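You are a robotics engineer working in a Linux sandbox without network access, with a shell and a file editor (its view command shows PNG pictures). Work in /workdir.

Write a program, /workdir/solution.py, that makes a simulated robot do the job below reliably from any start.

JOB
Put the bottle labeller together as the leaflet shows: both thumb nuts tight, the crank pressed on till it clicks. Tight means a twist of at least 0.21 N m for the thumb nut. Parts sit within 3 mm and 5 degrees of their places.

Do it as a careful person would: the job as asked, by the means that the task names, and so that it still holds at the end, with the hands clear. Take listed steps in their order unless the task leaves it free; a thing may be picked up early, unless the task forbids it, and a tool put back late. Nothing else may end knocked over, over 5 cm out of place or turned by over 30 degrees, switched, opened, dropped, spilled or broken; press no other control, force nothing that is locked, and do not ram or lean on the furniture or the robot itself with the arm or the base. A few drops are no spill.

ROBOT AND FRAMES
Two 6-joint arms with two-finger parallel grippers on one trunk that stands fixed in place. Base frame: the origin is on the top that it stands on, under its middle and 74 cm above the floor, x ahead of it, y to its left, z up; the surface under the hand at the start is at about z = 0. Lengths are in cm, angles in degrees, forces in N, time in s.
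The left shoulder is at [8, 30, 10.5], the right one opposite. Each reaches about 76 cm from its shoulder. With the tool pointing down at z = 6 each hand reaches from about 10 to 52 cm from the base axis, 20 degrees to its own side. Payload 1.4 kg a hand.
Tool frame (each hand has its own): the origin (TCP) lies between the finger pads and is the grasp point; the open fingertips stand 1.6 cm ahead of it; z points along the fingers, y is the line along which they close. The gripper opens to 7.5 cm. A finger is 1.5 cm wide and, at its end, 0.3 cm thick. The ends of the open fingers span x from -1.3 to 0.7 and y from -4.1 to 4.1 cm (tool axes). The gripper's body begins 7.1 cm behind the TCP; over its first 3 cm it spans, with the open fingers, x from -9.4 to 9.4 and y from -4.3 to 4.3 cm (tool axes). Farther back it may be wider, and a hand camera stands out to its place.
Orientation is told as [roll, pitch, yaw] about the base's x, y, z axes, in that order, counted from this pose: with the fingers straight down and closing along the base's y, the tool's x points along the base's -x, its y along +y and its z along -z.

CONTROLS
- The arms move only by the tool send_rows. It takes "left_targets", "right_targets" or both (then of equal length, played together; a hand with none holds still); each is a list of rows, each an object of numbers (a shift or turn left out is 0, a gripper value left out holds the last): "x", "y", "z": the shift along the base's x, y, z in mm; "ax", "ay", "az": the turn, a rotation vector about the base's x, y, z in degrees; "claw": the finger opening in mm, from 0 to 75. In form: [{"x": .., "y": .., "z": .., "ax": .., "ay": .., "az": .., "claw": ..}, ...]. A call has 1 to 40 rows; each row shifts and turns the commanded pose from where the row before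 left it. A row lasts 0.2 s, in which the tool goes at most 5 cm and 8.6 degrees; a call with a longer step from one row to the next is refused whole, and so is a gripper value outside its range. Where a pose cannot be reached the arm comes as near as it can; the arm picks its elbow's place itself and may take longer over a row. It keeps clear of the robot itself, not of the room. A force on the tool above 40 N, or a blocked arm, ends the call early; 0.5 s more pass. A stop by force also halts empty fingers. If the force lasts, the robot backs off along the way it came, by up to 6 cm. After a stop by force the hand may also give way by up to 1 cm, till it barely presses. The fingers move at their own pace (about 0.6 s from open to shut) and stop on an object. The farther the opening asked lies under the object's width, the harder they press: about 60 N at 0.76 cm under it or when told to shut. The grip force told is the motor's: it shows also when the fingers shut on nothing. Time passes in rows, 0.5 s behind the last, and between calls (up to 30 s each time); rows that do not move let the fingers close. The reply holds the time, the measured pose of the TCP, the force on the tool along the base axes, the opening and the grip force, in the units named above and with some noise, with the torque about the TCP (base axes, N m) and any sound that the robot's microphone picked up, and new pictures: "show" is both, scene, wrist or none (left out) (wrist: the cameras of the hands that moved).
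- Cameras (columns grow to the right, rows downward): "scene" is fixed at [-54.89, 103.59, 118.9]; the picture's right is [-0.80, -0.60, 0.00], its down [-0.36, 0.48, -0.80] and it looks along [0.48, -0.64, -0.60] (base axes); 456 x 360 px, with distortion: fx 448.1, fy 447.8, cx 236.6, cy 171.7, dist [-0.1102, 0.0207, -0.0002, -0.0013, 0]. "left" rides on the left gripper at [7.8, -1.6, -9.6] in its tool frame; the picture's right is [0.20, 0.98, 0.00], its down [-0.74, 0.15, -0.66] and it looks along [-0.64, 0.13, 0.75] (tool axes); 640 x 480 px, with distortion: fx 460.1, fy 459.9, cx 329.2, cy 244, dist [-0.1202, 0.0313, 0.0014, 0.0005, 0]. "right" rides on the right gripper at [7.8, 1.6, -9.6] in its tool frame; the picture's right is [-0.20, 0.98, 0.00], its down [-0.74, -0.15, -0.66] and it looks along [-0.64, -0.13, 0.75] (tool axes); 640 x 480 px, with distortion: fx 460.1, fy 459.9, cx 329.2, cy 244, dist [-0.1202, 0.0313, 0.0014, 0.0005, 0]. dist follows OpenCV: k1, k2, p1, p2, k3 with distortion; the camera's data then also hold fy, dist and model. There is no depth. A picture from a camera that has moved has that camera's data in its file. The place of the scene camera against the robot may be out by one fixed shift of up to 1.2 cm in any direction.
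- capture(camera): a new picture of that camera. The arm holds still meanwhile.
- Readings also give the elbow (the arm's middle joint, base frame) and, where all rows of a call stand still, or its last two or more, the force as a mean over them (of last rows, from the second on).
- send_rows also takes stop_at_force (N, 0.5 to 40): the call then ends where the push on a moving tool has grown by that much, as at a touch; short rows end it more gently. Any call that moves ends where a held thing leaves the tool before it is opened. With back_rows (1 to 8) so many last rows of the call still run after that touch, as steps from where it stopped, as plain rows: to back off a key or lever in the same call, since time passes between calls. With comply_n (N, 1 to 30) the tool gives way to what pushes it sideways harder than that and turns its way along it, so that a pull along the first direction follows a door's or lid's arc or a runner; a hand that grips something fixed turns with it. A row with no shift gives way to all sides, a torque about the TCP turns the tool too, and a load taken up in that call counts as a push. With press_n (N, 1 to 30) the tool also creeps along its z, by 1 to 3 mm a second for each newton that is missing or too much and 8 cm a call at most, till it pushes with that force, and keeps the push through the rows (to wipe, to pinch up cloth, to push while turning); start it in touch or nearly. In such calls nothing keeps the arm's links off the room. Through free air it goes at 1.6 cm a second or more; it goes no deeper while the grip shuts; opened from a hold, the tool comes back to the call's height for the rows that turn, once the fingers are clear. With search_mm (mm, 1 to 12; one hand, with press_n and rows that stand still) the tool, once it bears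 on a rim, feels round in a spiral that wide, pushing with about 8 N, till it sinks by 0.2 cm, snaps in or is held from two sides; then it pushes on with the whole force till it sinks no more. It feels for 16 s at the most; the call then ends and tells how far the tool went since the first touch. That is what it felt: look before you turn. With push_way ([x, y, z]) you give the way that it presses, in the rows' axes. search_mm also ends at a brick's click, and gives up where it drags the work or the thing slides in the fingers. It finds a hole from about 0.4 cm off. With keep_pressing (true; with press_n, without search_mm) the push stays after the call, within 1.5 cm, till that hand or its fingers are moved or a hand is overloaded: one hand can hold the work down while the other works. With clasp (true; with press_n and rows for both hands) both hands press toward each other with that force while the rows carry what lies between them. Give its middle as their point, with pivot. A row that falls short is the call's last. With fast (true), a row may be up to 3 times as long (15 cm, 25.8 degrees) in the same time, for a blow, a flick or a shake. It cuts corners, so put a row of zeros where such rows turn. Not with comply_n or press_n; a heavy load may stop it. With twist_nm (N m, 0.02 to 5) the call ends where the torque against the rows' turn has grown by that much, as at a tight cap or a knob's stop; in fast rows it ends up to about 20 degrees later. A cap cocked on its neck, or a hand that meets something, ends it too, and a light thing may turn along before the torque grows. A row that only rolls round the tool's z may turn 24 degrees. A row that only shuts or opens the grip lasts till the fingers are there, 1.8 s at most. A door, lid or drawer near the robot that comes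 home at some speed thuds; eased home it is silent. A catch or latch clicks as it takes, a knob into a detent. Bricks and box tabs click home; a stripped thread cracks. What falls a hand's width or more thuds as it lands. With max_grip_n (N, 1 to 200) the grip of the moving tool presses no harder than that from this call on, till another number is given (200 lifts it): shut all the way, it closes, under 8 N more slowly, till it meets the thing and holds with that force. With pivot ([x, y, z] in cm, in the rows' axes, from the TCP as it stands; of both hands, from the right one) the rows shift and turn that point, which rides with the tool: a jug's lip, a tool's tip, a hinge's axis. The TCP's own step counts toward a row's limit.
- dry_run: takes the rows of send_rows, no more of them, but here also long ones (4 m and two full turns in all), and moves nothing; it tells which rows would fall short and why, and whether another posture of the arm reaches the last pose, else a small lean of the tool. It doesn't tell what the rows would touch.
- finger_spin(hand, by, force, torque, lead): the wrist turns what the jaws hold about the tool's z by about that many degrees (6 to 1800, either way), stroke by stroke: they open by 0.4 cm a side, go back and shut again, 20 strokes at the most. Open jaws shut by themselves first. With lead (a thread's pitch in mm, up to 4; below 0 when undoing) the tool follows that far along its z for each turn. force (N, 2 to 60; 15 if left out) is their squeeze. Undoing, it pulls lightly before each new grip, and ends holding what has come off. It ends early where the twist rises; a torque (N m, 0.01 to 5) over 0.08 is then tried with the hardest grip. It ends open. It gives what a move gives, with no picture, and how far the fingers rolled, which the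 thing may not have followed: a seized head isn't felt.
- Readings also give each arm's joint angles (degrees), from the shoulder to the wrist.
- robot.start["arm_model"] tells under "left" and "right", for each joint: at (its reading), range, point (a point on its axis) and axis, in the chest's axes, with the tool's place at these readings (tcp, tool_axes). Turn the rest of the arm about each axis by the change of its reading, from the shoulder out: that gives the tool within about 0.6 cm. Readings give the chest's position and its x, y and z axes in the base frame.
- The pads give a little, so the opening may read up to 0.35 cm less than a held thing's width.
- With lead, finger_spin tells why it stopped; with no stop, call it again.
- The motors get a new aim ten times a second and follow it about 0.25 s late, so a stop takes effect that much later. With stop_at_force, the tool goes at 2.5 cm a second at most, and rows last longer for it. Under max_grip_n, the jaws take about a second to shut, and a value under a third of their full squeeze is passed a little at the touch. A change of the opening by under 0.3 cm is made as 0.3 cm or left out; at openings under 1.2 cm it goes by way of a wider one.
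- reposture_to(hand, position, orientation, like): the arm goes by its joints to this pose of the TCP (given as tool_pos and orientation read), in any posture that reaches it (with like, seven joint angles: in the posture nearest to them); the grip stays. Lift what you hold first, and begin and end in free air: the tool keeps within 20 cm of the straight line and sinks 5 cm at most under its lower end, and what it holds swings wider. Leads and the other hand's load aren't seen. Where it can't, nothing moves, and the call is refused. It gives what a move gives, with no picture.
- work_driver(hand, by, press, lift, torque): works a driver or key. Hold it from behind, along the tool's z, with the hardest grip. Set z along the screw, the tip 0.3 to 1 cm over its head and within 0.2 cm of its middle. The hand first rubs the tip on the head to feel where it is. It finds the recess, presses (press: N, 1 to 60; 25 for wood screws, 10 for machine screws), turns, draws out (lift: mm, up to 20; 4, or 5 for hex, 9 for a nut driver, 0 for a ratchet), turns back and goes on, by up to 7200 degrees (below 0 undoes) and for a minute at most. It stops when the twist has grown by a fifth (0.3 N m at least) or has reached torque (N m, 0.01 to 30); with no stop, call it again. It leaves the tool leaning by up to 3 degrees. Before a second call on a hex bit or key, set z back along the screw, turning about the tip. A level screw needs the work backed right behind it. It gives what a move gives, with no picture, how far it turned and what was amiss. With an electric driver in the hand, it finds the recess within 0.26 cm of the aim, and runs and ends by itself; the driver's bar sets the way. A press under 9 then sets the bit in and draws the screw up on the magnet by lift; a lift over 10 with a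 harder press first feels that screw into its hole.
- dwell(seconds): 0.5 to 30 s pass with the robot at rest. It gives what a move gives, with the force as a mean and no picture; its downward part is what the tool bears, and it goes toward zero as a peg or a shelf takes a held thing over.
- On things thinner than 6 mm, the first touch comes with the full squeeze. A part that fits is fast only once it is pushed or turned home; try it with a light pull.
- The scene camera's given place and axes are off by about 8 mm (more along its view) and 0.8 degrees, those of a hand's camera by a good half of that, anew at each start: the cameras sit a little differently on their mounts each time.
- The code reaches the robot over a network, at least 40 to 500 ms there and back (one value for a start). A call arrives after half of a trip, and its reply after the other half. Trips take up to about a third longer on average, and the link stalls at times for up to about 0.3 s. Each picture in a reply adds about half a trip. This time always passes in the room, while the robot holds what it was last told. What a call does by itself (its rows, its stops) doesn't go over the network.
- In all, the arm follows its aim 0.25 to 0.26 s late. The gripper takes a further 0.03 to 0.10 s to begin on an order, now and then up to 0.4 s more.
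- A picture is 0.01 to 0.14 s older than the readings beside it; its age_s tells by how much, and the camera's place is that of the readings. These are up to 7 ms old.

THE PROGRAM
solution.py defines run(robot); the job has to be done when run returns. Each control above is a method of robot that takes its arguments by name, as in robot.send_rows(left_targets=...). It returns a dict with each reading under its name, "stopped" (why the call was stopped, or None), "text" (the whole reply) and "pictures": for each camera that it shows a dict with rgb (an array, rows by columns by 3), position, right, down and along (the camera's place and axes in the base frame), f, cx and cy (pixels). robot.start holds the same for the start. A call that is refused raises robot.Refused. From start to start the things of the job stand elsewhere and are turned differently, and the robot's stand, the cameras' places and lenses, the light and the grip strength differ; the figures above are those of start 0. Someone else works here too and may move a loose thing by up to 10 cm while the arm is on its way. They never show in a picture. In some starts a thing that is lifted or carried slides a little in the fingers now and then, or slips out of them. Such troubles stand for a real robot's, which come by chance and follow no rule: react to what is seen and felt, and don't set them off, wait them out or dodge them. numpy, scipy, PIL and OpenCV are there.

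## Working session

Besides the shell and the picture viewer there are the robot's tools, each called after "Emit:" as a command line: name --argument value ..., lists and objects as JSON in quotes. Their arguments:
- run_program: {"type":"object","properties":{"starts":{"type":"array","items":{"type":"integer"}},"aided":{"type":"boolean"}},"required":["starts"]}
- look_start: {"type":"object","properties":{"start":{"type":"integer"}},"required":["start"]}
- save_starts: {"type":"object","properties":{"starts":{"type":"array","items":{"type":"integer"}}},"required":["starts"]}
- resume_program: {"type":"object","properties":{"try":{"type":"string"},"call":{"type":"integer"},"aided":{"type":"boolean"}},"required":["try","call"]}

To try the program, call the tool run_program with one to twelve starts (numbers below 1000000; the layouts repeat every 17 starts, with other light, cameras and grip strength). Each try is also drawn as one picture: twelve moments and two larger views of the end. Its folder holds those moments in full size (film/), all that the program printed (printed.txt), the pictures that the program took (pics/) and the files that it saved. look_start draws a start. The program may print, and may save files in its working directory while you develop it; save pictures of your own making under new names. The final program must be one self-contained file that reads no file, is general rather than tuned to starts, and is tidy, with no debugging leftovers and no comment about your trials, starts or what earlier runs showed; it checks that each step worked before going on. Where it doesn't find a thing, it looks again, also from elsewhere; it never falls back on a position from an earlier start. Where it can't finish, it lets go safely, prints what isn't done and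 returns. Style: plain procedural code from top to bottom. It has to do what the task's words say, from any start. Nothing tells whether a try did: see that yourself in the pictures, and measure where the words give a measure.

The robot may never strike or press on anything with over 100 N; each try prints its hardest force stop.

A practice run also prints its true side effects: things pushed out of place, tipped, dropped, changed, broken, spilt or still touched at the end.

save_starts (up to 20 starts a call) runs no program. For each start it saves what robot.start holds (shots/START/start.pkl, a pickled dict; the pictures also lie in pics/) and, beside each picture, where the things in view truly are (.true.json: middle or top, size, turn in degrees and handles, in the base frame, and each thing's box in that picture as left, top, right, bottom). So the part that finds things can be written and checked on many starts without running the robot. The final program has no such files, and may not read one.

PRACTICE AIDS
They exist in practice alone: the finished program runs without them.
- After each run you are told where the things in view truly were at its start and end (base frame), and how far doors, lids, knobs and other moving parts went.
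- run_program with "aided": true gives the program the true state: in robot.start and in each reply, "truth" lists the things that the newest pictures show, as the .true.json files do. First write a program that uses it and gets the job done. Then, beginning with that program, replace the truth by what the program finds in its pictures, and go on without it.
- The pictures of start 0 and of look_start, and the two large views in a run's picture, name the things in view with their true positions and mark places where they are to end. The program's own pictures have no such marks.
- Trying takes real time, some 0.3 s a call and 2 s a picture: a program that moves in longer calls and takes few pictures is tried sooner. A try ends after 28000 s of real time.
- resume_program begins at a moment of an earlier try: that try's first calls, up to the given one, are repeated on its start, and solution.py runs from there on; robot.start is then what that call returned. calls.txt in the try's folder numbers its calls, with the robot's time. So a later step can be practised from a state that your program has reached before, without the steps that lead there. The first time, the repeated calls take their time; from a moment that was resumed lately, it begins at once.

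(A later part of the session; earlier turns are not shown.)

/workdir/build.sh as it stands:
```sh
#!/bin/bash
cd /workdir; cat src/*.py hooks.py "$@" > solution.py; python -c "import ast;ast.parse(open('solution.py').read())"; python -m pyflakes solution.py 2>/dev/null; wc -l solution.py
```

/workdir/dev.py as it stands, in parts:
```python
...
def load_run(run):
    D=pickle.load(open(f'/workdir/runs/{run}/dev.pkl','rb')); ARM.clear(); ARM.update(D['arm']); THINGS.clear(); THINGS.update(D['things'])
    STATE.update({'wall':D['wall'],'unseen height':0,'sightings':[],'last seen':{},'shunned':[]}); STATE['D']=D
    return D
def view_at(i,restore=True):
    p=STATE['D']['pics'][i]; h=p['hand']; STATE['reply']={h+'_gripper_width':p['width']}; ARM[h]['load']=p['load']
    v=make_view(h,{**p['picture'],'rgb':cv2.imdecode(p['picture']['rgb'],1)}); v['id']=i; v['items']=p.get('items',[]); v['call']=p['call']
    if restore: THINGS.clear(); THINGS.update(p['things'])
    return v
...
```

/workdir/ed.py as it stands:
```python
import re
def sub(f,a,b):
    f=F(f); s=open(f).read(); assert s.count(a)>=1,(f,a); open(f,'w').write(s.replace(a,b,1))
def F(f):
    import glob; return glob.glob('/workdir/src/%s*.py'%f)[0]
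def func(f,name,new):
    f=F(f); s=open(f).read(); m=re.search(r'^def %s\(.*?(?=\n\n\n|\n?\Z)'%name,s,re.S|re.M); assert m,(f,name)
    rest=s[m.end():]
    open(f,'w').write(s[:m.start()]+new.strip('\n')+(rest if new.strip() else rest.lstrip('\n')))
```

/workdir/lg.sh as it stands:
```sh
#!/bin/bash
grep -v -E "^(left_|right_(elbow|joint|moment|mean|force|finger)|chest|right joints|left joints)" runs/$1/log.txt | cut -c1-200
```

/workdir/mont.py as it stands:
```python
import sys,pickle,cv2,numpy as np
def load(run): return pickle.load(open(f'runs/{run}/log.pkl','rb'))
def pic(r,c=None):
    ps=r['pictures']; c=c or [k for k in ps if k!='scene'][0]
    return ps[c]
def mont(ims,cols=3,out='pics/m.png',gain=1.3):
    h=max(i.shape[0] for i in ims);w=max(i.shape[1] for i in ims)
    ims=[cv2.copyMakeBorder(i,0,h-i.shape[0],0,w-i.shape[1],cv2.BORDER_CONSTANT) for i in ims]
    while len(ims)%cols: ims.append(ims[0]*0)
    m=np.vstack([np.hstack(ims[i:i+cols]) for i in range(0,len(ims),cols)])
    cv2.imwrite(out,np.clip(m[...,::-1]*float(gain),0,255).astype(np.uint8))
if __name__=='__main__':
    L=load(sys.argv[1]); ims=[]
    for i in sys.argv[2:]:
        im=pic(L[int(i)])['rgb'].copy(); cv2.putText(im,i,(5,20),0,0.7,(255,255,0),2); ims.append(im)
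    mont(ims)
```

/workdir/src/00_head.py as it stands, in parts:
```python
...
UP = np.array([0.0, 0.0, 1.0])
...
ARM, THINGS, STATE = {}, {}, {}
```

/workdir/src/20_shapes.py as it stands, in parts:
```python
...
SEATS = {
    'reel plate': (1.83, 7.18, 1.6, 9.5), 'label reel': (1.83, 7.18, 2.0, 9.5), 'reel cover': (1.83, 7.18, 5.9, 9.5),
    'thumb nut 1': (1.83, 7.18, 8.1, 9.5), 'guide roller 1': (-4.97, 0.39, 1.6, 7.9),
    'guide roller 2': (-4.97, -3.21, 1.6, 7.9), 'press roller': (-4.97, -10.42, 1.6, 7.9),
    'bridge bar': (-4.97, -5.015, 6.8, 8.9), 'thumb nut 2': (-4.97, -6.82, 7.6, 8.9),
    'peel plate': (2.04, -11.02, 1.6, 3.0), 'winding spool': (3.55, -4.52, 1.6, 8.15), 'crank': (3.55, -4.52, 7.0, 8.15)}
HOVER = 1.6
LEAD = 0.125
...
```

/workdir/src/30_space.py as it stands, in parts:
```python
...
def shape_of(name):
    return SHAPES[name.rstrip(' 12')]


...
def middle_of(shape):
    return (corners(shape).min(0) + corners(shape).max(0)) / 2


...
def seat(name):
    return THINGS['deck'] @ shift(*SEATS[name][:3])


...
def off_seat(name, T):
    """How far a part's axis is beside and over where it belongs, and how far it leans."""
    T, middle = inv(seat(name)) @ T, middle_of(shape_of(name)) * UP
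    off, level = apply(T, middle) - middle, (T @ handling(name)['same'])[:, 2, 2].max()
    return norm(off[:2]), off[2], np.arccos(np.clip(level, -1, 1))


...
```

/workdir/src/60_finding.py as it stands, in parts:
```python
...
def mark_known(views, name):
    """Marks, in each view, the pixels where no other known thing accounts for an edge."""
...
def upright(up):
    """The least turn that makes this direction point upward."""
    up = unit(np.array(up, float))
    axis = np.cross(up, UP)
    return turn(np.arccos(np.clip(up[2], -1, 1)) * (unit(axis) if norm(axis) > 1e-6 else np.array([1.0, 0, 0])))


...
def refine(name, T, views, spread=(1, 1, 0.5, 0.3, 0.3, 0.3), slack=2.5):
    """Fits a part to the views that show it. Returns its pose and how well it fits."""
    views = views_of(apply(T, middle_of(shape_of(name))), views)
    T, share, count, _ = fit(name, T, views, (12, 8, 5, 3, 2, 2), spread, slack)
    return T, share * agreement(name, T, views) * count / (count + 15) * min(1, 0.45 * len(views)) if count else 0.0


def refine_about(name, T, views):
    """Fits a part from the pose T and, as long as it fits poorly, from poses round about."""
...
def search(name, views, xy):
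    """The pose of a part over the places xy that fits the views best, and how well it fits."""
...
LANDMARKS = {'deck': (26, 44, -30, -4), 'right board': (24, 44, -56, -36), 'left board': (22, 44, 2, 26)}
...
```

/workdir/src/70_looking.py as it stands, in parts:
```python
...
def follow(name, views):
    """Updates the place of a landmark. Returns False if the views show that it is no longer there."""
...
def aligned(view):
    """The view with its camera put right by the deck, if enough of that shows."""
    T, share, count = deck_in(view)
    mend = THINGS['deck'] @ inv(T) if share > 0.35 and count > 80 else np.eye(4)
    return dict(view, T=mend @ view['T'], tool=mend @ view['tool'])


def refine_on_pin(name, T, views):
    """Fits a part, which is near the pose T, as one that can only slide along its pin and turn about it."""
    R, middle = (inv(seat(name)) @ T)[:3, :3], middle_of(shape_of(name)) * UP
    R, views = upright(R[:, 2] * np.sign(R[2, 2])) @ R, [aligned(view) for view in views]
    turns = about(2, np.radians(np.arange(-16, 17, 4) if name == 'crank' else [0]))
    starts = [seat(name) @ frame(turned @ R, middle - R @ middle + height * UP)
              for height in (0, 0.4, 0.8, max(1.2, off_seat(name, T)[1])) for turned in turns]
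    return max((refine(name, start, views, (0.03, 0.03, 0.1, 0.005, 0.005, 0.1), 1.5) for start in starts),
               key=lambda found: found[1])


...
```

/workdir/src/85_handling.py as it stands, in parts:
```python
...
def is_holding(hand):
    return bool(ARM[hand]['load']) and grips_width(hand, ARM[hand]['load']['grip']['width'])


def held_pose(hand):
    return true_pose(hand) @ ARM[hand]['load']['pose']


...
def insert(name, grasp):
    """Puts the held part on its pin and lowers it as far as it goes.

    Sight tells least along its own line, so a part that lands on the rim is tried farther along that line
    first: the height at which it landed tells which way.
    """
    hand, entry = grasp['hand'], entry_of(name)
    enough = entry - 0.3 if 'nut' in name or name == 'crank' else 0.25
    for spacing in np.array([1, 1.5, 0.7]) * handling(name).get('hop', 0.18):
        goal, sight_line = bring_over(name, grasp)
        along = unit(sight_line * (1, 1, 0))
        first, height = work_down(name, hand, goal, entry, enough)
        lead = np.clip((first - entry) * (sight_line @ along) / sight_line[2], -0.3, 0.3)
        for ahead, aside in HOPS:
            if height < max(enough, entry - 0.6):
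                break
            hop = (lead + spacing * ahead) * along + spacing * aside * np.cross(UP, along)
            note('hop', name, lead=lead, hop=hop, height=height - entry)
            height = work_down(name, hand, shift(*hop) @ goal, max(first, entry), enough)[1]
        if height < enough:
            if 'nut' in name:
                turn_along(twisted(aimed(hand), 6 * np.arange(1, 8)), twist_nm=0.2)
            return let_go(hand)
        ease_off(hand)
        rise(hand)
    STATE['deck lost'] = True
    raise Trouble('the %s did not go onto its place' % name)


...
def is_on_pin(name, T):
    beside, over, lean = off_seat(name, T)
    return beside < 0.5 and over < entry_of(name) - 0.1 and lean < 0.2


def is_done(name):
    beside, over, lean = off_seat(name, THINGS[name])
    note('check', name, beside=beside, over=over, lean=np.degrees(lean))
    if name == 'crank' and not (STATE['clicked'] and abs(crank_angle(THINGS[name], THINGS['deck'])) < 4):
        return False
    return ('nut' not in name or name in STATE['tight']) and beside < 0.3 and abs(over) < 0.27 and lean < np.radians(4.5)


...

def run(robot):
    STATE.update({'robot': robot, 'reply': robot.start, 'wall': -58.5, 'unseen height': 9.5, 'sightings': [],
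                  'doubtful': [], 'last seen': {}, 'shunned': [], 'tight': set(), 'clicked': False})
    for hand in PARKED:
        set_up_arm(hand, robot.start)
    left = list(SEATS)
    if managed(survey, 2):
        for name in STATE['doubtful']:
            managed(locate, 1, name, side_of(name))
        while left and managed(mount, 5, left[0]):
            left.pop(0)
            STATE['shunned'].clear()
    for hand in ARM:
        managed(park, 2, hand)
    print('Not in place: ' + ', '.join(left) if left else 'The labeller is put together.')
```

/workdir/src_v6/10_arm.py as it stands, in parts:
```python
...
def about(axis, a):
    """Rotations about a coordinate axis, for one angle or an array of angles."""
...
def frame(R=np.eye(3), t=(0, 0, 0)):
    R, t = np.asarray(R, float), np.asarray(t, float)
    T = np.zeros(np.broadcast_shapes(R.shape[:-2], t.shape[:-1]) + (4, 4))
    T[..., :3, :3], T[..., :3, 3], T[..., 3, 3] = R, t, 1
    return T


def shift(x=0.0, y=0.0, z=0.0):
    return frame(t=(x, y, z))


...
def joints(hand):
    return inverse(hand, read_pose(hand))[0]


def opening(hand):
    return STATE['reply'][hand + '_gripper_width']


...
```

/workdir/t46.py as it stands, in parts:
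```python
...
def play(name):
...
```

View /workdir/pics/m.png

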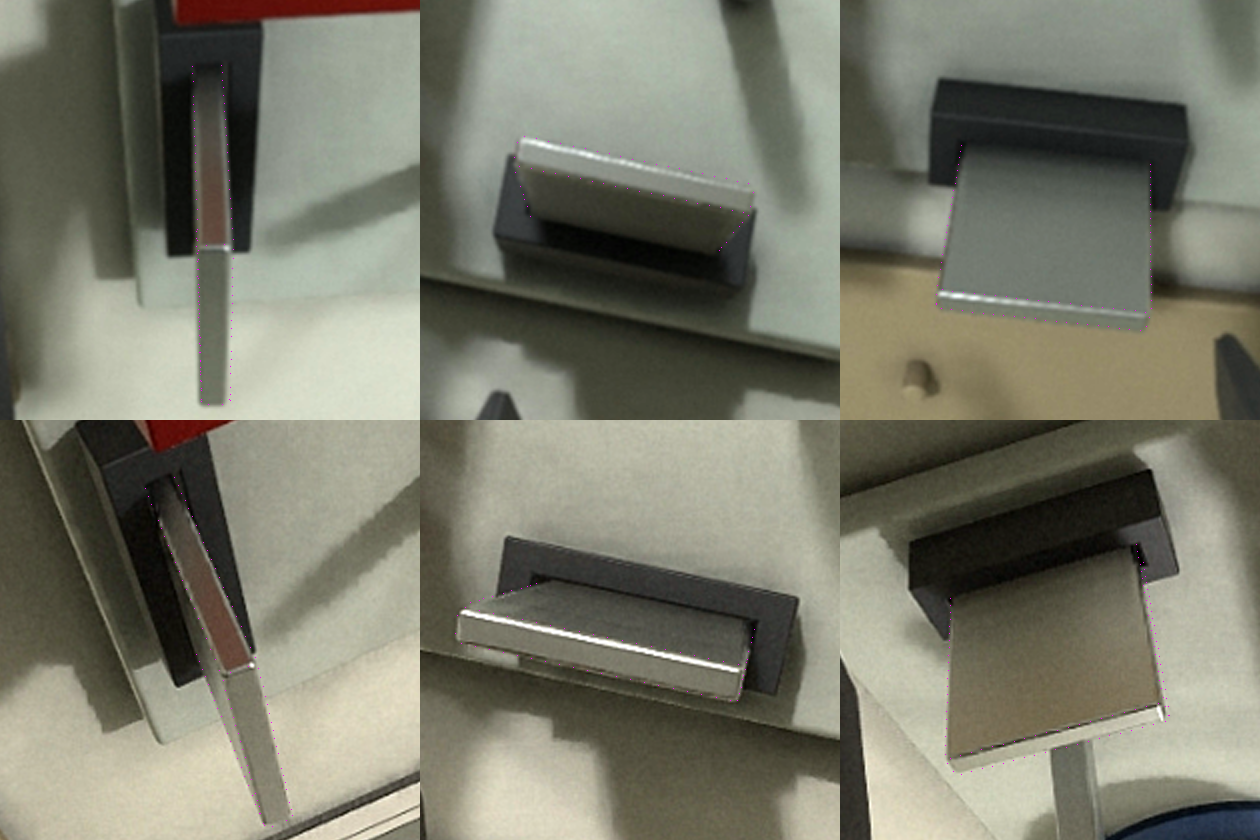

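```bash
cd /workdir && for r in 017_start314 019_start424 019_start418 019_start417 019_start408 017_start307; do echo == $r; ./lg.sh $r | awk '/ mount peel/{f=1} / mount winding/{f=0} f' | grep -E " (plan|lower|wiggle|load|pinned) " | awk '/pinned/{print; exit} {print}' | tail -7 | cut -c1-150; done
```

```text
== 017_start314
 923   2226 lower  height=1.12 sag=0.43 miss=[-2.5 -0.0 -11.2 -0.4 0.5 -0.3] force=[-3.10 -0.20 3.50]
 924   2227 lower  height=1.09 sag=0.70 miss=[-2.5 -0.9 -10.9 -0.4 0.5 -0.4] force=[-4.20 -0.70 5.80]
 925   2231 wiggle  radius=0.25 went=[-1.3 -0.3 -7.6 -0.1 0.4 -0.3] force=[0.70 -0.20 -0.30]
 927   2234 lower  height=0.22 sag=0.13 miss=[-1.3 -0.5 -2.2 -0.2 0.1 -0.1] force=[-0.10 0.50 0.40]
 928   2235 lower  height=0.02 sag=0.24 miss=[-1.4 -0.3 -0.2 -0.3 0.3 -0.1] force=[0.60 -0.50 -0.30]
 929   2236 lower  height=0.00 sag=0.52 miss=[-2.3 -0.5 -0.0 -0.3 0.5 -0.1] force=[0.10 -0.30 3.40]
 939   2261 pinned peel plate free=0.45 score=0.36 off=[0.08 -0.18 0.00]
== 019_start424
 940   2121 lower  height=1.44 sag=0.14 miss=[-0.6 0.5 -14.4 -0.2 0.2 0.0] force=[-0.80 0.10 -0.40]
 941   2122 lower  height=1.28 sag=0.27 miss=[-1.5 -0.0 -12.8 -0.2 0.5 0.1] force=[-0.20 -0.20 -0.20]
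 942   2123 lower  height=0.99 sag=0.27 miss=[-2.6 0.3 -9.9 -0.2 0.8 0.0] force=[0.00 0.20 0.50]
 943   2125 lower  height=0.32 sag=0.21 miss=[-2.6 -0.5 -3.2 -0.2 0.7 -0.1] force=[0.50 -0.10 0.10]
 944   2126 lower  height=-0.02 sag=0.17 miss=[-2.6 0.3 0.2 -0.2 0.6 0.1] force=[1.60 1.00 0.40]
 945   2127 lower  height=-0.03 sag=0.46 miss=[-3.3 0.1 0.3 -0.2 0.8 0.0] force=[-0.90 0.10 5.00]
 955   2151 pinned peel plate free=0.46 score=0.50 off=[0.21 0.14 0.00]
== 019_start418
 916   2103 load peel plate share=0.67 count=92 all=[0.67 0.56 0.60 0.58 0.46 0.59 0.62 0.56] moved=[0.4 -0.0 -0.0 0.0 0.4 -0.1] pic152
 923   2111 lower  height=1.31 sag=0.09 miss=[-0.5 0.1 -13.1 0.0 0.2 0.1] force=[0.10 0.30 0.00]
 924   2112 lower  height=1.11 sag=0.19 miss=[0.0 0.7 -11.1 0.0 0.2 0.2] force=[-0.30 -0.80 0.20]
 925   2113 lower  height=0.75 sag=0.13 miss=[0.2 0.6 -7.5 0.0 0.3 0.2] force=[0.20 -0.30 -0.20]
 926   2114 lower  height=0.28 sag=0.25 miss=[0.1 -0.1 -2.8 0.0 0.4 0.1] force=[-0.10 -0.40 -0.10]
 927   2116 lower  height=0.04 sag=0.32 miss=[-0.1 0.5 -0.4 0.0 0.2 0.1] force=[0.10 -0.20 3.40]
 937   2135 pinned peel plate free=0.43 score=0.36 off=[0.10 0.06 0.00]
== 019_start417
 828   1761 lower  height=1.20 sag=0.27 miss=[-0.1 0.1 -12.0 0.1 0.0 -0.2] force=[0.50 1.00 2.70]
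 829   1762 lower  height=1.19 sag=0.56 miss=[-0.1 0.0 -11.9 -0.0 0.1 -0.2] force=[0.70 0.70 4.70]
 830   1766 wiggle  radius=0.25 went=[2.9 0.6 -4.0 0.4 -0.6 -0.5] force=[0.30 0.20 0.00]
 832   1768 lower  height=0.46 sag=0.42 miss=[-3.9 -1.0 -4.6 -0.4 0.7 0.3] force=[0.10 -0.60 0.60]
 833   1769 lower  height=0.12 sag=0.38 miss=[-4.3 -0.8 -1.2 -0.4 0.6 0.3] force=[-0.60 1.00 -0.10]
 834   1770 lower  height=-0.11 sag=0.46 miss=[-3.9 -0.9 1.1 -0.4 0.6 0.3] force=[-0.60 -0.10 3.30]
 845   1793 pinned peel plate free=0.55 score=0.69 off=[0.43 0.17 0.00]
== 019_start408
 911   2023 lower  height=1.51 sag=0.04 miss=[-0.1 -0.6 -15.1 -0.1 0.2 -0.1] force=[1.10 -0.20 -0.40]
 912   2024 lower  height=1.30 sag=0.13 miss=[0.4 -0.1 -13.0 -0.1 0.1 -0.1] force=[1.20 0.00 0.30]
 913   2025 lower  height=0.93 sag=0.06 miss=[0.4 0.1 -9.3 -0.1 0.2 -0.1] force=[0.90 0.00 -0.70]
 914   2026 lower  height=0.53 sag=0.26 miss=[-0.2 0.5 -5.3 -0.1 0.5 -0.0] force=[0.10 0.50 -0.30]
 915   2028 lower  height=0.24 sag=0.27 miss=[0.3 0.8 -2.4 -0.1 0.5 -0.0] force=[-0.70 0.60 0.50]
 916   2028 lower  height=0.08 sag=0.41 miss=[-0.2 0.7 -0.8 -0.1 0.7 -0.1] force=[1.10 -0.10 2.60]
 925   2046 pinned peel plate free=0.60 score=0.60 off=[0.06 0.00 0.00]
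== 017_start307
 992   1876 lower  height=0.28 sag=0.50 miss=[0.4 -0.3 -2.8 0.1 0.5 -0.2] force=[0.60 -0.60 4.20]
 993   1880 wiggle  radius=0.25 went=[0.5 -0.3 0.3 0.4 -0.4 -0.6] force=[-1.10 -0.30 2.20]
 994   1881 lower  height=0.29 sag=0.81 miss=[0.0 -0.4 -2.9 -0.3 0.9 0.4] force=[-1.30 -0.30 4.30]
 995   1884 wiggle  radius=0.30 went=[0.2 0.2 -0.1 0.2 0.0 -0.1] force=[-0.60 -0.20 6.60]
 996   1888 wiggle  radius=0.45 went=[0.2 0.0 0.0 0.0 -0.0 0.1] force=[-0.50 0.90 5.60]
 997   1892 wiggle  radius=0.60 went=[0.2 0.5 -0.4 -0.0 0.2 -0.0] force=[-1.20 0.10 6.10]
1007   1911 pinned peel plate free=0.55 score=0.58 off=[0.05 0.32 0.00]
```

```bash
cd /workdir && cat > /tmp/e1.py <<'EOF'
from ed import *
func('70','refine_on_pin','''
def refine_on_pin(name, T, views):
    """Fits a part, which is near the pose T, as one that can only slide along its pin and move within its play."""
    R, middle = (inv(seat(name)) @ T)[:3, :3], middle_of(shape_of(name)) * UP
    R, views = upright(R[:, 2] * np.sign(R[2, 2])) @ R, [aligned(view) for view in views]
    starts = [seat(name) @ play @ frame(R, middle - R @ middle + height * UP)
              for height in (0, 0.4, 0.8, max(1.2, off_seat(name, T)[1])) for play in PLAY.get(name, [np.eye(4)])]
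    return max((refine(name, start, views, (0.03, 0.03, 0.1, 0.005, 0.005, 0.1), 1.5) for start in starts),
               key=lambda found: found[1])
''')
sub('20','HOVER = 1.6','''# How the crank may turn on its shaft, and how the peel plate may lean in its slot.
PLAY = {'crank': frame(about(2, np.radians(np.arange(-16, 17, 4)))),
        'peel plate': shift(z=0.7) @ frame(about(0, np.radians(np.arange(-6, 7, 1.5)))) @ shift(z=-0.7)}
HOVER = 1.6''')
sub('85','lean < np.radians(4.5)','lean < np.radians(3.5)')
sub('85',"enough = entry - 0.3 if 'nut' in name or name == 'crank' else 0.25","enough = entry - 0.3 if 'nut' in name or name == 'crank' else 0.3 if name == 'reel cover' else 0.6")
sub('85',"""        if height < enough:
            if 'nut'""","""        if height < max(enough, 0.8):
            if 'nut'""")
sub('85',"""    left = list(SEATS)
""","""    left = list(SEATS) + ['peel plate']
""")
sub('85',"""', '.join(left) if left""","""', '.join(dict.fromkeys(left)) if left""")
sub('85',"""def run(robot):
""","""def run(robot):
    \"\"\"Mounts the parts in their order. The peel plate, which nothing holds, is checked once more at the end.\"\"\"
""")
EOF
python /tmp/e1.py; cat > t62.py <<'EOF'
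from dev import *
import sys,re,glob
for name in ('peel plate',):
  for f in sorted(glob.glob('runs/01[79]_*/log.txt')):
    run=f.split('/')[1]
    for l in open(f):
        m=re.search(r' locate %s score=(\S+).*pic(\d+)'%name,l)
        if m:
            i=int(m.group(2)); D=load_run(run); views=[view_at(i+d) for d in range(3)]
            if off_seat(name,THINGS[name])[0]>1.5: continue
            for L in LANDMARKS: follow(L,views)
            mark_known(views,name); P,ps=refine_on_pin(name,THINGS[name],views); F,fs=refine_about(name,THINGS[name],views)
            print(run[9:],i,'pinned %.2f'%ps,np.array(off_seat(name,P))*[1,1,57.3],'free %.2f'%fs,np.array(off_seat(name,F))*[1,1,57.3])
EOF
python t62.py
```

```text
307 145 pinned 0.61 [0.04 0.01 1.42] free 0.60 [0.04 0.02 0.89]
308 137 pinned 0.63 [0.02 0.   0.1 ] free 0.59 [0.1  0.01 0.61]
311 131 pinned 0.59 [0.03 0.03 0.22] free 0.62 [0.04 0.17 0.81]
312 124 pinned 0.54 [0.03 0.05 1.36] free 0.56 [0.04 0.15 0.68]
314 147 pinned 0.56 [ 0.18 -0.01  4.6 ] free 0.59 [ 0.11 -0.13  2.02]
317 200 pinned 0.54 [0.01 0.09 0.11] free 0.58 [0.18 0.05 1.09]
408 165 pinned 0.60 [ 0.01 -0.    0.02] free 0.60 [0.07 0.   0.34]
411 122 pinned 0.62 [0.05 0.08 0.13] free 0.66 [ 0.23 -0.11  0.95]
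412 127 pinned 0.63 [0.03 0.04 0.1 ] free 0.66 [0.11 0.06 0.34]
415 150 pinned 0.68 [0.04 0.   0.1 ] free 0.68 [0.1  0.09 0.61]
417 132 pinned 0.69 [0.01 0.06 0.15] free 0.63 [0.13 0.02 0.67]
418 153 pinned 0.65 [ 0.15 -0.    4.38] free 0.66 [ 0.14 -0.05  4.03]
418 161 pinned 0.59 [ 0.02 -0.01  0.07] free 0.60 [ 0.16 -0.14  1.53]
420 136 pinned 0.62 [0.03 0.02 0.09] free 0.66 [ 0.09 -0.01  1.17]
422 142 pinned 0.65 [ 0.02 -0.01  0.16] free 0.65 [0.12 0.14 0.51]
423 153 pinned 0.58 [0.04 0.   1.39] free 0.57 [0.1  0.09 1.52]
424 148 pinned 0.69 [ 0.2  -0.02  5.98] free 0.60 [ 0.11 -0.11 14.09]
```

```bash
cd /workdir && cat > drop.py <<'EOF'
# practice only: let go of parts in mid carry, to try the recovery
_DROPPED, _DR, _TRAVEL, _TRUTH = {}, [None], [0], {}
_send, _travel, _note = send, travel, note
_LIMIT = 5500
def travel(*a, **k):
    _TRAVEL[0] = 1
    try: return _travel(*a, **k)
    finally: _TRAVEL[0] = 0
def send(hand, path, claw=None, **o):
    load = ARM[hand]['load']
    if _DR[0] is None: _DR[0] = np.random.default_rng(int(abs(ARM['left']['told'][:3, 3].sum() + STATE['robot'].start['pictures']['left']['rgb'].sum())))
    if _TRAVEL[0] and load and claw is None and len(path) > 6 and load['name'] not in _DROPPED and is_holding(hand) and _DR[0].random() < _P:
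        k = _DR[0].integers(2, len(path)); _DROPPED[load['name']] = 1
        _send(hand, path[:k]); _note('DROP', load['name'], at=held_pose(hand)[:3, 3], up=held_pose(hand)[2, :3])
        _send(hand, [ARM[hand]['aim']] * 3, claw=opening(hand) + 1.2); _send(hand, [ARM[hand]['aim']] * 4, claw=0)
        ARM[hand]['aim'] = joints(hand); return False
    return _send(hand, path, claw, **o)
_P = 0.4
_managed = managed
def managed(step, attempts, *a):
    ok = _managed(step, attempts, *a)
    if not ok and step is mount: _note('FAILED', a[0]); print('FAILED', a[0]); return True
    return ok
def screw(name):
    STATE['tight'].add(name); STATE['skip'] = name
_is_done = is_done
def is_done(name):
    return ('nut' in name and is_on_pin(name, THINGS[name])) or _is_done(name)
EOF
./build.sh drop.py
```

```text
2048 solution.py
```

Emit:
run_program --starts '[510,511,512,515,516,518,521,523,524,526]' --aided true

```text
start 510: the program ran to its end; ended at 2874 s after 1248 calls; force stops 0; side effects: none; picture: runs/020_start510/film.png
truly, at the start (base frame, cm): reel plate middle [48.3, 25.6, 1.8], turned -165.0 degrees; label reel middle [24.9, 24.9, 3.1], turned -79.0 degrees; reel cover middle [45.1, 11.8, 1.9], turned -1.0 degrees; guide roller middle [33.8, -33.8, 3.3], turned -133.0 degrees; guide roller middle [48.4, -41.1, 2.5], turned -111.0 degrees; press roller middle [23.8, -55.2, 3.3], turned -72.0 degrees; bridge bar middle [23.6, -43.7, 2.0], turned -87.0 degrees; peel plate middle [40.6, -53.9, 3.6], turned -87.0 degrees; winding spool middle [35.4, -42.9, 3.5], turned -169.0 degrees; thumb nut middle [20.8, 17.4, 0.8], turned 156.0 degrees; thumb nut middle [38.7, 28.3, 1.2], turned 111.0 degrees; crank middle [45.9, -57.9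, 1.5], turned -98.0 degrees; parts board middle [32.7, -45.3, 1.1], turned -87.0 degrees; parts board middle [34.5, 14.9, 0.4], turned -92.0 degrees; labeller deck middle [34.5, -15.0, 4.8], turned -90.0 degrees; leaflet middle [60.9, -6.9, 13.3], turned -89.0 degrees
truly, at the end (base frame, cm): reel plate middle [36.3, -7.8, 2.7], turned 129.0 degrees; label reel middle [36.3, -7.8, 4.3], turned -48.0 degrees; reel cover middle [36.3, -7.8, 7.0], turned -31.0 degrees; guide roller middle [29.6, -14.6, 4.1], turned 45.0 degrees; guide roller middle [29.5, -18.1, 4.1], turned 88.0 degrees; press roller middle [29.5, -25.4, 4.1], turned 80.0 degrees; bridge bar middle [29.4, -20.0, 7.2], turned 90.0 degrees; peel plate middle [36.5, -26.0, 4.5], turned 179.0 degrees; winding spool middle [38.0, -19.4, 4.3], turned -91.0 degrees; thumb nut middle [36.3, -7.8, 9.5], turned -175.0 degrees; thumb nut middle [29.5, -21.8, 8.3], turned 148.0 degrees; crank middle [39.8, -19.5, 9.3], turned -89.0 degrees; parts board middle [32.7, -45.3, 1.1], turned -87.0 degrees; labeller deck middle [34.5, -15.0, 4.8], turned -90.0 degrees; parts board middle [34.5, 14.9, 0.4], turned -92.0 degrees
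the left hand was stopped on its way
the right hand was stopped on its way
the right hand was stopped on its way
the right hand was stopped on its way
the right hand was stopped on its way
the right hand was stopped on its way
no grasp was found for the crank
no grasp was found for the crank
no grasp was found for the crank
The labeller is put together.
real 1924 s, cpu 338 s, 290 MB, 1248 calls, 283 pics

start 511: the program ran to its end; ended at 2383 s after 1285 calls; force stops 0; side effects: none; picture: runs/020_start511/film.png
truly, at the start (base frame, cm): reel plate middle [39.8, 24.0, 1.9], turned -81.0 degrees; label reel middle [25.0, 23.7, 3.1], turned -122.0 degrees; reel cover middle [42.5, 11.1, 1.9], turned -81.0 degrees; guide roller middle [18.3, -53.5, 1.1], turned -80.0 degrees; guide roller middle [36.4, -32.2, 3.3], turned 90.0 degrees; press roller middle [27.1, -54.3, 3.3], turned -102.0 degrees; bridge bar middle [24.8, -44.0, 2.0], turned -84.0 degrees; peel plate middle [42.3, -53.4, 3.6], turned -84.0 degrees; winding spool middle [47.6, -54.2, 3.5], turned -34.0 degrees; thumb nut middle [28.5, 7.6, 1.5], turned -121.0 degrees; thumb nut middle [26.4, 16.1, 1.5], turned 165.0 degrees; crank middle [38.6, -43.6, 1.8], turned -130.0 degrees; parts board middle [34.7, 16.9, 0.4], turned -81.0 degrees; parts board middle [33.9, -45.1, 1.1], turned -84.0 degrees
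truly, at the end (base frame, cm): reel plate middle [36.3, -7.9, 2.7], turned -101.0 degrees; label reel middle [36.3, -7.9, 4.3], turned 147.0 degrees; reel cover middle [36.3, -7.9, 7.0], turned -97.0 degrees; guide roller middle [29.6, -18.2, 4.1], turned -147.0 degrees; guide roller middle [29.6, -14.6, 4.1], turned -132.0 degrees; press roller middle [29.5, -25.4, 4.1], turned 76.0 degrees; bridge bar middle [29.5, -20.0, 7.2], turned 90.0 degrees; peel plate middle [36.5, -26.0, 4.5], turned 1.0 degrees; winding spool middle [38.0, -19.6, 4.3], turned -1.0 degrees; thumb nut middle [36.3, -7.8, 9.5], turned -133.0 degrees; thumb nut middle [29.5, -21.8, 9.0], turned -33.0 degrees; crank middle [39.8, -19.5, 9.3], turned -90.0 degrees; parts board middle [33.9, -45.2, 1.1], turned -84.0 degrees; labeller deck middle [34.5, -15.0, 4.8], turned -90.0 degrees; parts board middle [34.7, 16.9, 0.4], turned -81.0 degrees; leaflet middle [62.0, -15.5, 13.3], turned -89.0 degrees
the right hand was stopped on its way
the right hand was stopped on its way
the right hand was stopped on its way
the right hand was stopped on its way
the winding spool slides down beside its place
the right hand was stopped on its way
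the crank slides down beside its place
The labeller is put together.
real 1791 s, cpu 283 s, 287 MB, 1285 calls, 275 pics

start 512: the program ran to its end; ended at 2124 s after 1102 calls; force stops 0; side effects: none; picture: runs/020_start512/film.png
truly, at the start (base frame, cm): reel plate middle [46.9, 25.5, 1.9], turned -145.0 degrees; label reel middle [22.6, 19.2, 3.1], turned -15.0 degrees; reel cover middle [34.9, 9.1, 1.9], turned -19.0 degrees; guide roller middle [31.9, -34.1, 3.3], turned -47.0 degrees; guide roller middle [25.8, -55.4, 3.3], turned 174.0 degrees; press roller middle [49.8, -45.3, 1.5], turned 88.0 degrees; bridge bar middle [23.1, -42.5, 2.0], turned -91.0 degrees; peel plate middle [39.4, -53.9, 3.6], turned -91.0 degrees; winding spool middle [33.0, -44.7, 3.5], turned 161.0 degrees; thumb nut middle [36.4, 24.9, 1.5], turned 97.0 degrees; thumb nut middle [26.1, 9.6, 1.5], turned -97.0 degrees; crank middle [33.1, -52.6, 1.8], turned -145.0 degrees; parts board middle [32.1, -44.7, 1.1], turned -91.0 degrees; parts board middle [32.9, 16.7, 0.4], turned -97.0 degrees; labeller deck middle [34.5, -15.0, 4.8], turned -90.0 degrees; leaflet middle [60.8, -10.1, 13.3], turned -90.0 degrees
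truly, at the end (base frame, cm): reel plate middle [36.2, -7.8, 2.7], turned 180.0 degrees; label reel middle [36.2, -7.9, 4.3], turned 36.0 degrees; reel cover middle [36.3, -7.9, 7.0], turned -34.0 degrees; guide roller middle [29.5, -14.6, 4.1], turned 13.0 degrees; guide roller middle [29.5, -18.2, 4.1], turned 45.0 degrees; press roller middle [29.5, -25.3, 4.1], turned -105.0 degrees; bridge bar middle [29.1, -31.0, 1.0], turned 10.0 degrees; peel plate middle [36.6, -26.0, 4.5], turned 0.0 degrees; winding spool middle [38.0, -19.5, 4.3], turned 180.0 degrees; thumb nut middle [29.5, -21.8, 7.5], turned -156.0 degrees; thumb nut middle [36.3, -7.8, 9.5], turned 15.0 degrees; crank middle [39.8, -19.5, 9.3], turned -90.0 degrees; parts board middle [32.0, -44.7, 1.1], turned -91.0 degrees; labeller deck middle [34.5, -15.0, 4.8], turned -90.0 degrees; parts board middle [32.9, 16.7, 0.4], turned -97.0 degrees
the left hand was stopped on its way
the right hand was stopped on its way
the right hand was stopped on its way
no grasp was found for the bridge bar
no grasp was found for the bridge bar
no grasp was found for the bridge bar
no grasp was found for the bridge bar
FAILED bridge bar
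the right hand was stopped on its way
the right hand was stopped on its way
The labeller is put together.
real 1564 s, cpu 218 s, 292 MB, 1102 calls, 238 pics

start 515: the program ran to its end; ended at 2260 s after 1061 calls; force stops 0; side effects: none; picture: runs/020_start515/film.png
truly, at the start (base frame, cm): reel plate middle [42.3, 22.9, 1.8], turned -45.0 degrees; label reel middle [32.3, 0.1, 3.1], turned -177.0 degrees; reel cover middle [20.3, 5.4, 1.5], turned -10.0 degrees; guide roller middle [28.3, -57.4, 3.3], turned -17.0 degrees; guide roller middle [28.1, -62.4, 3.3], turned 47.0 degrees; press roller middle [30.6, -52.5, 3.3], turned 171.0 degrees; bridge bar middle [22.8, -48.9, 2.0], turned -86.0 degrees; peel plate middle [40.0, -58.8, 3.6], turned -86.0 degrees; winding spool middle [37.4, -41.1, 3.5], turned 86.0 degrees; thumb nut middle [40.0, 1.6, 1.5], turned 119.0 degrees; thumb nut middle [25.5, 22.7, 0.8], turned 0.0 degrees; crank middle [43.1, -51.5, 1.8], turned -9.0 degrees; parts board middle [31.9, -50.3, 1.1], turned -86.0 degrees; parts board middle [34.5, 9.0, 0.4], turned -90.0 degrees; labeller deck middle [34.5, -20.0, 4.8], turned -90.0 degrees
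truly, at the end (base frame, cm): reel plate middle [36.3, -12.8, 2.7], turned 163.0 degrees; label reel middle [36.3, -12.8, 4.3], turned 161.0 degrees; reel cover middle [36.4, -12.8, 7.0], turned -83.0 degrees; guide roller middle [29.5, -19.6, 4.1], turned 28.0 degrees; guide roller middle [29.5, -23.2, 4.1], turned -14.0 degrees; press roller middle [29.6, -30.4, 4.1], turned 64.0 degrees; bridge bar middle [29.4, -24.9, 7.2], turned 90.0 degrees; peel plate middle [40.4, -41.7, 1.1], turned 44.0 degrees; winding spool middle [38.0, -24.5, 4.3], turned 90.0 degrees; thumb nut middle [36.3, -12.8, 9.5], turned 119.0 degrees; thumb nut middle [29.5, -26.8, 9.0], turned 2.0 degrees; crank middle [39.8, -24.5, 9.3], turned -91.0 degrees; parts board middle [32.1, -50.3, 1.1], turned -86.0 degrees; labeller deck middle [34.5, -20.0, 4.8], turned -90.0 degrees; parts board middle [34.5, 9.0, 0.4], turned -90.0 degrees
the left hand was stopped on its way
the right hand was stopped on its way
the right hand was stopped on its way
the guide roller 2 is no longer where it was
the right hand was stopped on its way
no grasp was found for the peel plate
no grasp was found for the peel plate
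the right hand was stopped
the right hand was stopped
the right hand was stopped
the right hand was stopped
no grasp was found for the peel plate
no grasp was found for the peel plate
FAILED peel plate
no grasp was found for the peel plate
no grasp was found for the peel plate
no grasp was found for the peel plate
no grasp was found for the peel plate
no grasp was found for the peel plate
FAILED peel plate
The labeller is put together.
real 1596 s, cpu 264 s, 283 MB, 1061 calls, 242 pics

start 516: the program ran to its end; ended at 2136 s after 1167 calls; force stops 0; side effects: none; picture: runs/020_start516/film.png
truly, at the start (base frame, cm): reel plate middle [42.3, 19.9, 1.9], turned 75.0 degrees; label reel middle [20.9, 25.9, 3.1], turned 166.0 degrees; reel cover middle [39.4, 7.8, 1.9], turned -93.0 degrees; guide roller middle [26.7, -41.8, 3.3], turned -168.0 degrees; guide roller middle [48.4, -39.9, 2.5], turned 166.0 degrees; press roller middle [32.7, -38.3, 3.3], turned 4.0 degrees; bridge bar middle [23.2, -44.3, 2.0], turned -82.0 degrees; peel plate middle [41.1, -52.8, 3.6], turned -82.0 degrees; winding spool middle [41.2, -36.7, 3.5], turned -99.0 degrees; thumb nut middle [20.7, 5.4, 1.5], turned -60.0 degrees; thumb nut middle [30.3, 6.1, 1.5], turned 90.0 degrees; crank middle [35.6, -52.0, 1.8], turned 65.0 degrees; parts board middle [33.0, 15.2, 0.4], turned -93.0 degrees; parts board middle [32.4, -45.0, 1.1], turned -82.0 degrees
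truly, at the end (base frame, cm): reel plate middle [36.3, -7.9, 2.7], turned 34.0 degrees; label reel middle [36.3, -7.9, 4.3], turned 80.0 degrees; reel cover middle [36.2, -7.9, 7.0], turned -144.0 degrees; guide roller middle [29.4, -14.6, 4.1], turned -93.0 degrees; guide roller middle [29.4, -18.2, 4.1], turned -104.0 degrees; press roller middle [29.4, -25.4, 4.1], turned -152.0 degrees; bridge bar middle [34.0, -44.9, 1.7], turned -97.0 degrees; peel plate middle [36.3, -26.1, 4.5], turned 0.0 degrees; winding spool middle [37.9, -19.6, 4.3], turned -1.0 degrees; thumb nut middle [29.4, -21.8, 9.0], turned -86.0 degrees; thumb nut middle [36.2, -7.9, 8.8], turned -27.0 degrees; crank middle [39.7, -19.6, 9.3], turned -91.0 degrees; parts board middle [40.0, -46.8, 1.1], turned -97.0 degrees; labeller deck middle [34.4, -15.1, 4.8], turned -90.0 degrees; parts board middle [33.2, 15.1, 0.4], turned -93.0 degrees; leaflet middle [59.2, -11.8, 13.3], turned -88.0 degrees
the right hand was stopped on its way
the right hand was stopped on its way
the right hand was stopped on its way
the right hand was stopped
no grasp was found for the bridge bar
no grasp was found for the bridge bar
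no grasp was found for the bridge bar
no grasp was found for the bridge bar
no grasp was found for the bridge bar
FAILED bridge bar
the right hand was stopped on its way
The labeller is put together.
real 1547 s, cpu 208 s, 285 MB, 1167 calls, 259 pics

start 518: the program ran to its end; ended at 4035 s after 1785 calls; force stops 0; side effects: none; picture: runs/020_start518/film.png
truly, at the start (base frame, cm): reel plate middle [36.8, 26.1, 1.9], turned -74.0 degrees; label reel middle [25.6, 26.1, 3.1], turned 156.0 degrees; reel cover middle [42.2, 12.4, 1.9], turned -13.0 degrees; guide roller middle [35.8, -29.2, 2.4], turned 9.0 degrees; guide roller middle [25.0, -54.4, 3.3], turned 161.0 degrees; press roller middle [16.9, -49.8, 1.5], turned -84.0 degrees; bridge bar middle [25.5, -42.0, 2.0], turned -90.0 degrees; peel plate middle [42.0, -53.0, 3.6], turned -90.0 degrees; winding spool middle [48.6, -49.7, 3.3], turned 180.0 degrees; thumb nut middle [27.0, 17.1, 1.5], turned 99.0 degrees; thumb nut middle [29.3, 12.1, 1.5], turned 127.0 degrees; crank middle [43.3, -40.6, 1.8], turned 133.0 degrees; labeller deck middle [34.5, -15.0, 4.8], turned -90.0 degrees; parts board middle [34.5, 15.2, 0.4], turned -83.0 degrees; parts board middle [34.5, -44.0, 1.1], turned -90.0 degrees; leaflet middle [60.3, -8.6, 13.3], turned -91.0 degrees
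truly, at the end (base frame, cm): reel plate middle [36.3, -7.7, 2.7], turned -135.0 degrees; reel cover middle [36.3, -7.8, 7.0], turned -60.0 degrees; guide roller middle [20.8, -28.8, 1.1], turned 112.0 degrees; guide roller middle [29.6, -14.6, 4.1], turned -76.0 degrees; press roller middle [11.0, -28.2, 1.5], turned -180.0 degrees; bridge bar middle [29.5, -19.9, 7.2], turned -90.0 degrees; peel plate middle [36.5, -25.9, 4.5], turned 180.0 degrees; winding spool middle [38.1, -19.5, 4.3], turned -90.0 degrees; thumb nut middle [29.5, -21.8, 9.0], turned -90.0 degrees; thumb nut middle [36.3, -7.8, 9.5], turned 84.0 degrees; crank middle [39.8, -19.5, 9.3], turned -89.0 degrees; parts board middle [34.5, -44.0, 1.1], turned -90.0 degrees; labeller deck middle [34.5, -15.0, 4.8], turned -90.0 degrees; parts board middle [34.5, 15.2, 0.4], turned -83.0 degrees
the left hand was stopped on its way
the left hand was stopped on its way
the left hand was stopped on its way
the right hand was stopped on its way
the right hand was stopped on its way
the guide roller 2 was not found
the guide roller 2 was not found
the guide roller 2 was not found
the guide roller 2 was not found
FAILED guide roller 2
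the right hand was stopped on its way
the press roller was not found
the press roller was not found
the press roller was not found
the press roller was not found
FAILED press roller
the right hand was stopped on its way
the right hand was stopped on its way
the peel plate is no longer where it was
the right hand was stopped on its way
the right hand was stopped on its way
The labeller is put together.
real 2525 s, cpu 479 s, 298 MB, 1785 calls, 496 pics

start 521: the program ran to its end; ended at 2665 s after 1347 calls; force stops 0; side effects: none; picture: runs/020_start521/film.png
truly, at the start (base frame, cm): reel plate middle [22.3, 10.9, 1.9], turned 172.0 degrees; reel cover middle [40.9, -1.3, 1.9], turned -85.0 degrees; guide roller middle [48.2, -55.3, 1.1], turned 96.0 degrees; guide roller middle [31.1, -52.2, 3.3], turned 151.0 degrees; press roller middle [29.0, -58.2, 3.3], turned 37.0 degrees; bridge bar middle [22.5, -46.0, 2.0], turned -88.0 degrees; peel plate middle [39.4, -56.3, 3.6], turned -88.0 degrees; winding spool middle [42.3, -38.1, 3.5], turned -52.0 degrees; thumb nut middle [29.0, -1.2, 1.5], turned 97.0 degrees; crank middle [44.9, -48.8, 1.5], turned 9.0 degrees; parts board middle [31.5, -47.6, 1.1], turned -88.0 degrees; parts board middle [29.6, 8.1, 0.4], turned -90.0 degrees; labeller deck middle [34.5, -20.0, 4.8], turned -90.0 degrees; leaflet middle [58.2, -10.3, 13.3], turned -94.0 degrees
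truly, at the end (base frame, cm): reel plate middle [36.3, -12.9, 2.7], turned 91.0 degrees; label reel middle [36.3, -12.9, 4.3], turned 131.0 degrees; reel cover middle [36.3, -12.9, 7.0], turned -86.0 degrees; guide roller middle [29.5, -19.6, 4.1], turned -17.0 degrees; guide roller middle [29.6, -23.2, 4.1], turned -166.0 degrees; press roller middle [29.5, -30.3, 4.1], turned -144.0 degrees; bridge bar middle [29.5, -25.0, 7.2], turned 90.0 degrees; peel plate middle [35.5, -29.4, 3.0], turned -3.0 degrees; winding spool middle [38.0, -24.5, 4.3], turned -93.0 degrees; thumb nut middle [29.5, -26.8, 9.0], turned 126.0 degrees; thumb nut middle [36.3, -12.8, 9.5], turned 110.0 degrees; crank middle [39.8, -24.5, 9.3], turned -91.0 degrees; parts board middle [31.7, -47.7, 1.1], turned -88.0 degrees; labeller deck middle [34.5, -20.0, 4.8], turned -90.0 degrees; leaflet middle [58.2, -10.3, 13.3], turned -94.0 degrees
the right hand was stopped on its way
the right hand was stopped on its way
the right hand was stopped on its way
the right hand was stopped on its way
no grasp was found for the peel plate
no grasp was found for the peel plate
no grasp was found for the peel plate
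no grasp was found for the peel plate
FAILED peel plate
the right hand was stopped on its way
the right hand was stopped on its way
the peel plate slides down beside its place
no place was found to set the peel plate down
no place was found to set the peel plate down
the peel plate is no longer where it was
no grasp was found for the peel plate
no grasp was found for the peel plate
no grasp was found for the peel plate
FAILED peel plate
The labeller is put together.
real 1934 s, cpu 357 s, 293 MB, 1347 calls, 309 pics

start 523: the program ran to its end; ended at 2450 s after 1250 calls; force stops 0; side effects: none; picture: runs/020_start523/film.png
truly, at the start (base frame, cm): reel plate middle [46.2, 21.6, 1.8], turned 174.0 degrees; label reel middle [33.5, 22.3, 2.9], turned 8.0 degrees; reel cover middle [36.7, -1.1, 1.9], turned 7.0 degrees; guide roller middle [44.5, -54.9, 3.3], turned -143.0 degrees; guide roller middle [21.6, -34.0, 1.1], turned -177.0 degrees; press roller middle [22.7, -59.7, 3.3], turned -74.0 degrees; bridge bar middle [23.5, -48.7, 2.0], turned -86.0 degrees; peel plate middle [40.7, -58.6, 3.6], turned -86.0 degrees; winding spool middle [38.8, -38.4, 3.5], turned 102.0 degrees; thumb nut middle [23.9, 8.5, 1.5], turned 76.0 degrees; thumb nut middle [47.2, 9.3, 1.5], turned -177.0 degrees; crank middle [35.1, -54.8, 1.8], turned -49.0 degrees; parts board middle [32.6, -50.1, 1.1], turned -86.0 degrees; parts board middle [34.7, 8.4, 0.4], turned -91.0 degrees
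truly, at the end (base frame, cm): reel plate middle [36.3, -12.8, 2.7], turned -169.0 degrees; label reel middle [36.3, -12.7, 4.3], turned 16.0 degrees; reel cover middle [36.3, -12.7, 7.0], turned -7.0 degrees; guide roller middle [29.6, -23.2, 4.1], turned -36.0 degrees; guide roller middle [29.5, -19.6, 4.1], turned -105.0 degrees; press roller middle [29.5, -30.4, 4.1], turned -61.0 degrees; bridge bar middle [25.9, -43.9, 1.7], turned -57.0 degrees; peel plate middle [11.9, -6.4, 0.3], turned -172.0 degrees; winding spool middle [38.0, -24.5, 4.3], turned 90.0 degrees; thumb nut middle [29.5, -26.8, 9.0], turned -128.0 degrees; thumb nut middle [36.3, -12.8, 9.5], turned -50.0 degrees; crank middle [39.8, -24.5, 9.3], turned -89.0 degrees; parts board middle [32.6, -50.1, 1.1], turned -86.0 degrees; labeller deck middle [34.5, -20.0, 4.8], turned -90.0 degrees; parts board middle [34.8, 8.4, 0.4], turned -91.0 degrees
the left hand was stopped on its way
the left hand was stopped on its way
the right hand was stopped on its way
the right hand was stopped on its way
the right hand was stopped on its way
no grasp was found for the bridge bar
no grasp was found for the bridge bar
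no grasp was found for the bridge bar
no grasp was found for the bridge bar
FAILED bridge bar
the right hand was stopped on its way
the right hand was stopped on its way
the right hand was stopped
the right hand was stopped
the right hand was stopped
FAILED peel plate
the right hand was stopped on its way
the right hand was stopped
the right hand was stopped
the right hand was stopped
the right hand was stopped
the right hand was stopped
FAILED peel plate
The labeller is put together.
real 1745 s, cpu 303 s, 291 MB, 1250 calls, 273 pics

start 524: the program ran to its end; ended at 2501 s after 1145 calls; force stops 0; side effects: none; picture: runs/020_start524/film.png
truly, at the start (base frame, cm): reel plate middle [43.4, 20.3, 1.9], turned 79.0 degrees; label reel middle [24.7, 25.3, 3.1], turned 174.0 degrees; reel cover middle [36.5, 8.0, 1.9], turned -105.0 degrees; guide roller middle [26.9, -55.6, 3.3], turned -175.0 degrees; guide roller middle [33.8, -54.6, 3.3], turned 93.0 degrees; press roller middle [45.8, -49.6, 3.3], turned -24.0 degrees; bridge bar middle [25.6, -42.3, 2.0], turned -89.0 degrees; peel plate middle [42.3, -53.1, 3.6], turned -89.0 degrees; winding spool middle [44.4, -40.9, 3.5], turned -134.0 degrees; thumb nut middle [27.8, 11.0, 1.5], turned -129.0 degrees; thumb nut middle [48.5, 10.1, 0.7], turned 5.0 degrees; crank middle [34.0, -44.7, 1.8], turned 170.0 degrees; parts board middle [31.7, 16.5, 0.4], turned -105.0 degrees; parts board middle [34.7, -44.2, 1.1], turned -89.0 degrees; leaflet middle [61.3, -7.2, 13.3], turned -90.0 degrees
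truly, at the end (base frame, cm): reel plate middle [36.3, -7.8, 2.7], turned 38.0 degrees; label reel middle [36.3, -7.9, 4.3], turned -165.0 degrees; reel cover middle [36.3, -7.8, 7.0], turned -120.0 degrees; guide roller middle [29.5, -18.2, 4.1], turned 17.0 degrees; guide roller middle [29.6, -14.6, 4.1], turned -81.0 degrees; press roller middle [29.6, -25.4, 4.1], turned -55.0 degrees; bridge bar middle [29.5, -20.0, 7.2], turned 89.0 degrees; peel plate middle [36.5, -26.0, 4.5], turned 0.0 degrees; winding spool middle [38.1, -19.5, 4.3], turned -90.0 degrees; thumb nut middle [36.3, -7.8, 9.5], turned 34.0 degrees; thumb nut middle [29.6, -21.8, 8.3], turned -141.0 degrees; crank middle [39.8, -19.5, 9.3], turned -90.0 degrees; parts board middle [34.7, -44.2, 1.1], turned -89.0 degrees; labeller deck middle [34.5, -15.0, 4.8], turned -90.0 degrees; parts board middle [31.7, 16.5, 0.4], turned -105.0 degrees
the left hand was stopped on its way
the right hand was stopped on its way
the right hand was stopped on its way
the left hand was stopped on its way
the right hand was stopped on its way
The labeller is put together.
real 1633 s, cpu 208 s, 289 MB, 1145 calls, 236 pics

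start 526: the program ran to its end; ended at 1784 s after 976 calls; force stops 0; side effects: none; picture: runs/020_start526/film.png
truly, at the start (base frame, cm): reel plate middle [41.5, 24.0, 1.9], turned -114.0 degrees; label reel middle [26.3, 27.4, 3.1], turned 63.0 degrees; reel cover middle [36.3, 10.2, 1.9], turned 67.0 degrees; guide roller middle [36.6, -36.3, 3.3], turned -115.0 degrees; guide roller middle [29.5, -44.2, 3.3], turned -59.0 degrees; press roller middle [36.2, -53.5, 3.3], turned 118.0 degrees; bridge bar middle [25.3, -43.1, 2.0], turned -90.0 degrees; peel plate middle [41.8, -54.1, 3.6], turned -90.0 degrees; winding spool middle [25.2, -56.1, 3.5], turned -131.0 degrees; thumb nut middle [27.0, 2.4, 1.2], turned 170.0 degrees; thumb nut middle [21.4, 3.6, 1.1], turned -159.0 degrees; crank middle [38.4, -41.7, 1.8], turned -171.0 degrees; parts board middle [35.5, 15.4, 0.4], turned -93.0 degrees; parts board middle [34.3, -45.1, 1.1], turned -90.0 degrees; labeller deck middle [34.5, -15.0, 4.8], turned -90.0 degrees; leaflet middle [60.7, -9.6, 13.3], turned -92.0 degrees
truly, at the end (base frame, cm): reel plate middle [36.3, -7.9, 2.7], turned -137.0 degrees; reel cover middle [36.3, -7.8, 7.0], turned 22.0 degrees; guide roller middle [29.6, -14.6, 4.1], turned -43.0 degrees; guide roller middle [29.6, -18.2, 4.1], turned 115.0 degrees; press roller middle [29.6, -25.4, 4.1], turned -92.0 degrees; bridge bar middle [29.5, -20.0, 7.2], turned 90.0 degrees; peel plate middle [36.5, -26.0, 4.5], turned 0.0 degrees; winding spool middle [38.0, -19.5, 4.3], turned 4.0 degrees; thumb nut middle [29.5, -21.8, 9.0], turned -57.0 degrees; crank middle [39.8, -19.5, 9.3], turned -90.0 degrees; parts board middle [34.4, -45.1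, 1.1], turned -90.0 degrees; labeller deck middle [34.5, -15.0, 4.8], turned -90.0 degrees; parts board middle [35.5, 15.4, 0.4], turned -93.0 degrees
the right hand was stopped on its way
the right hand was stopped on its way
the right hand was stopped on its way
the right hand was stopped on its way
The labeller is put together.
real 1353 s, cpu 188 s, 275 MB, 976 calls, 204 pics
```

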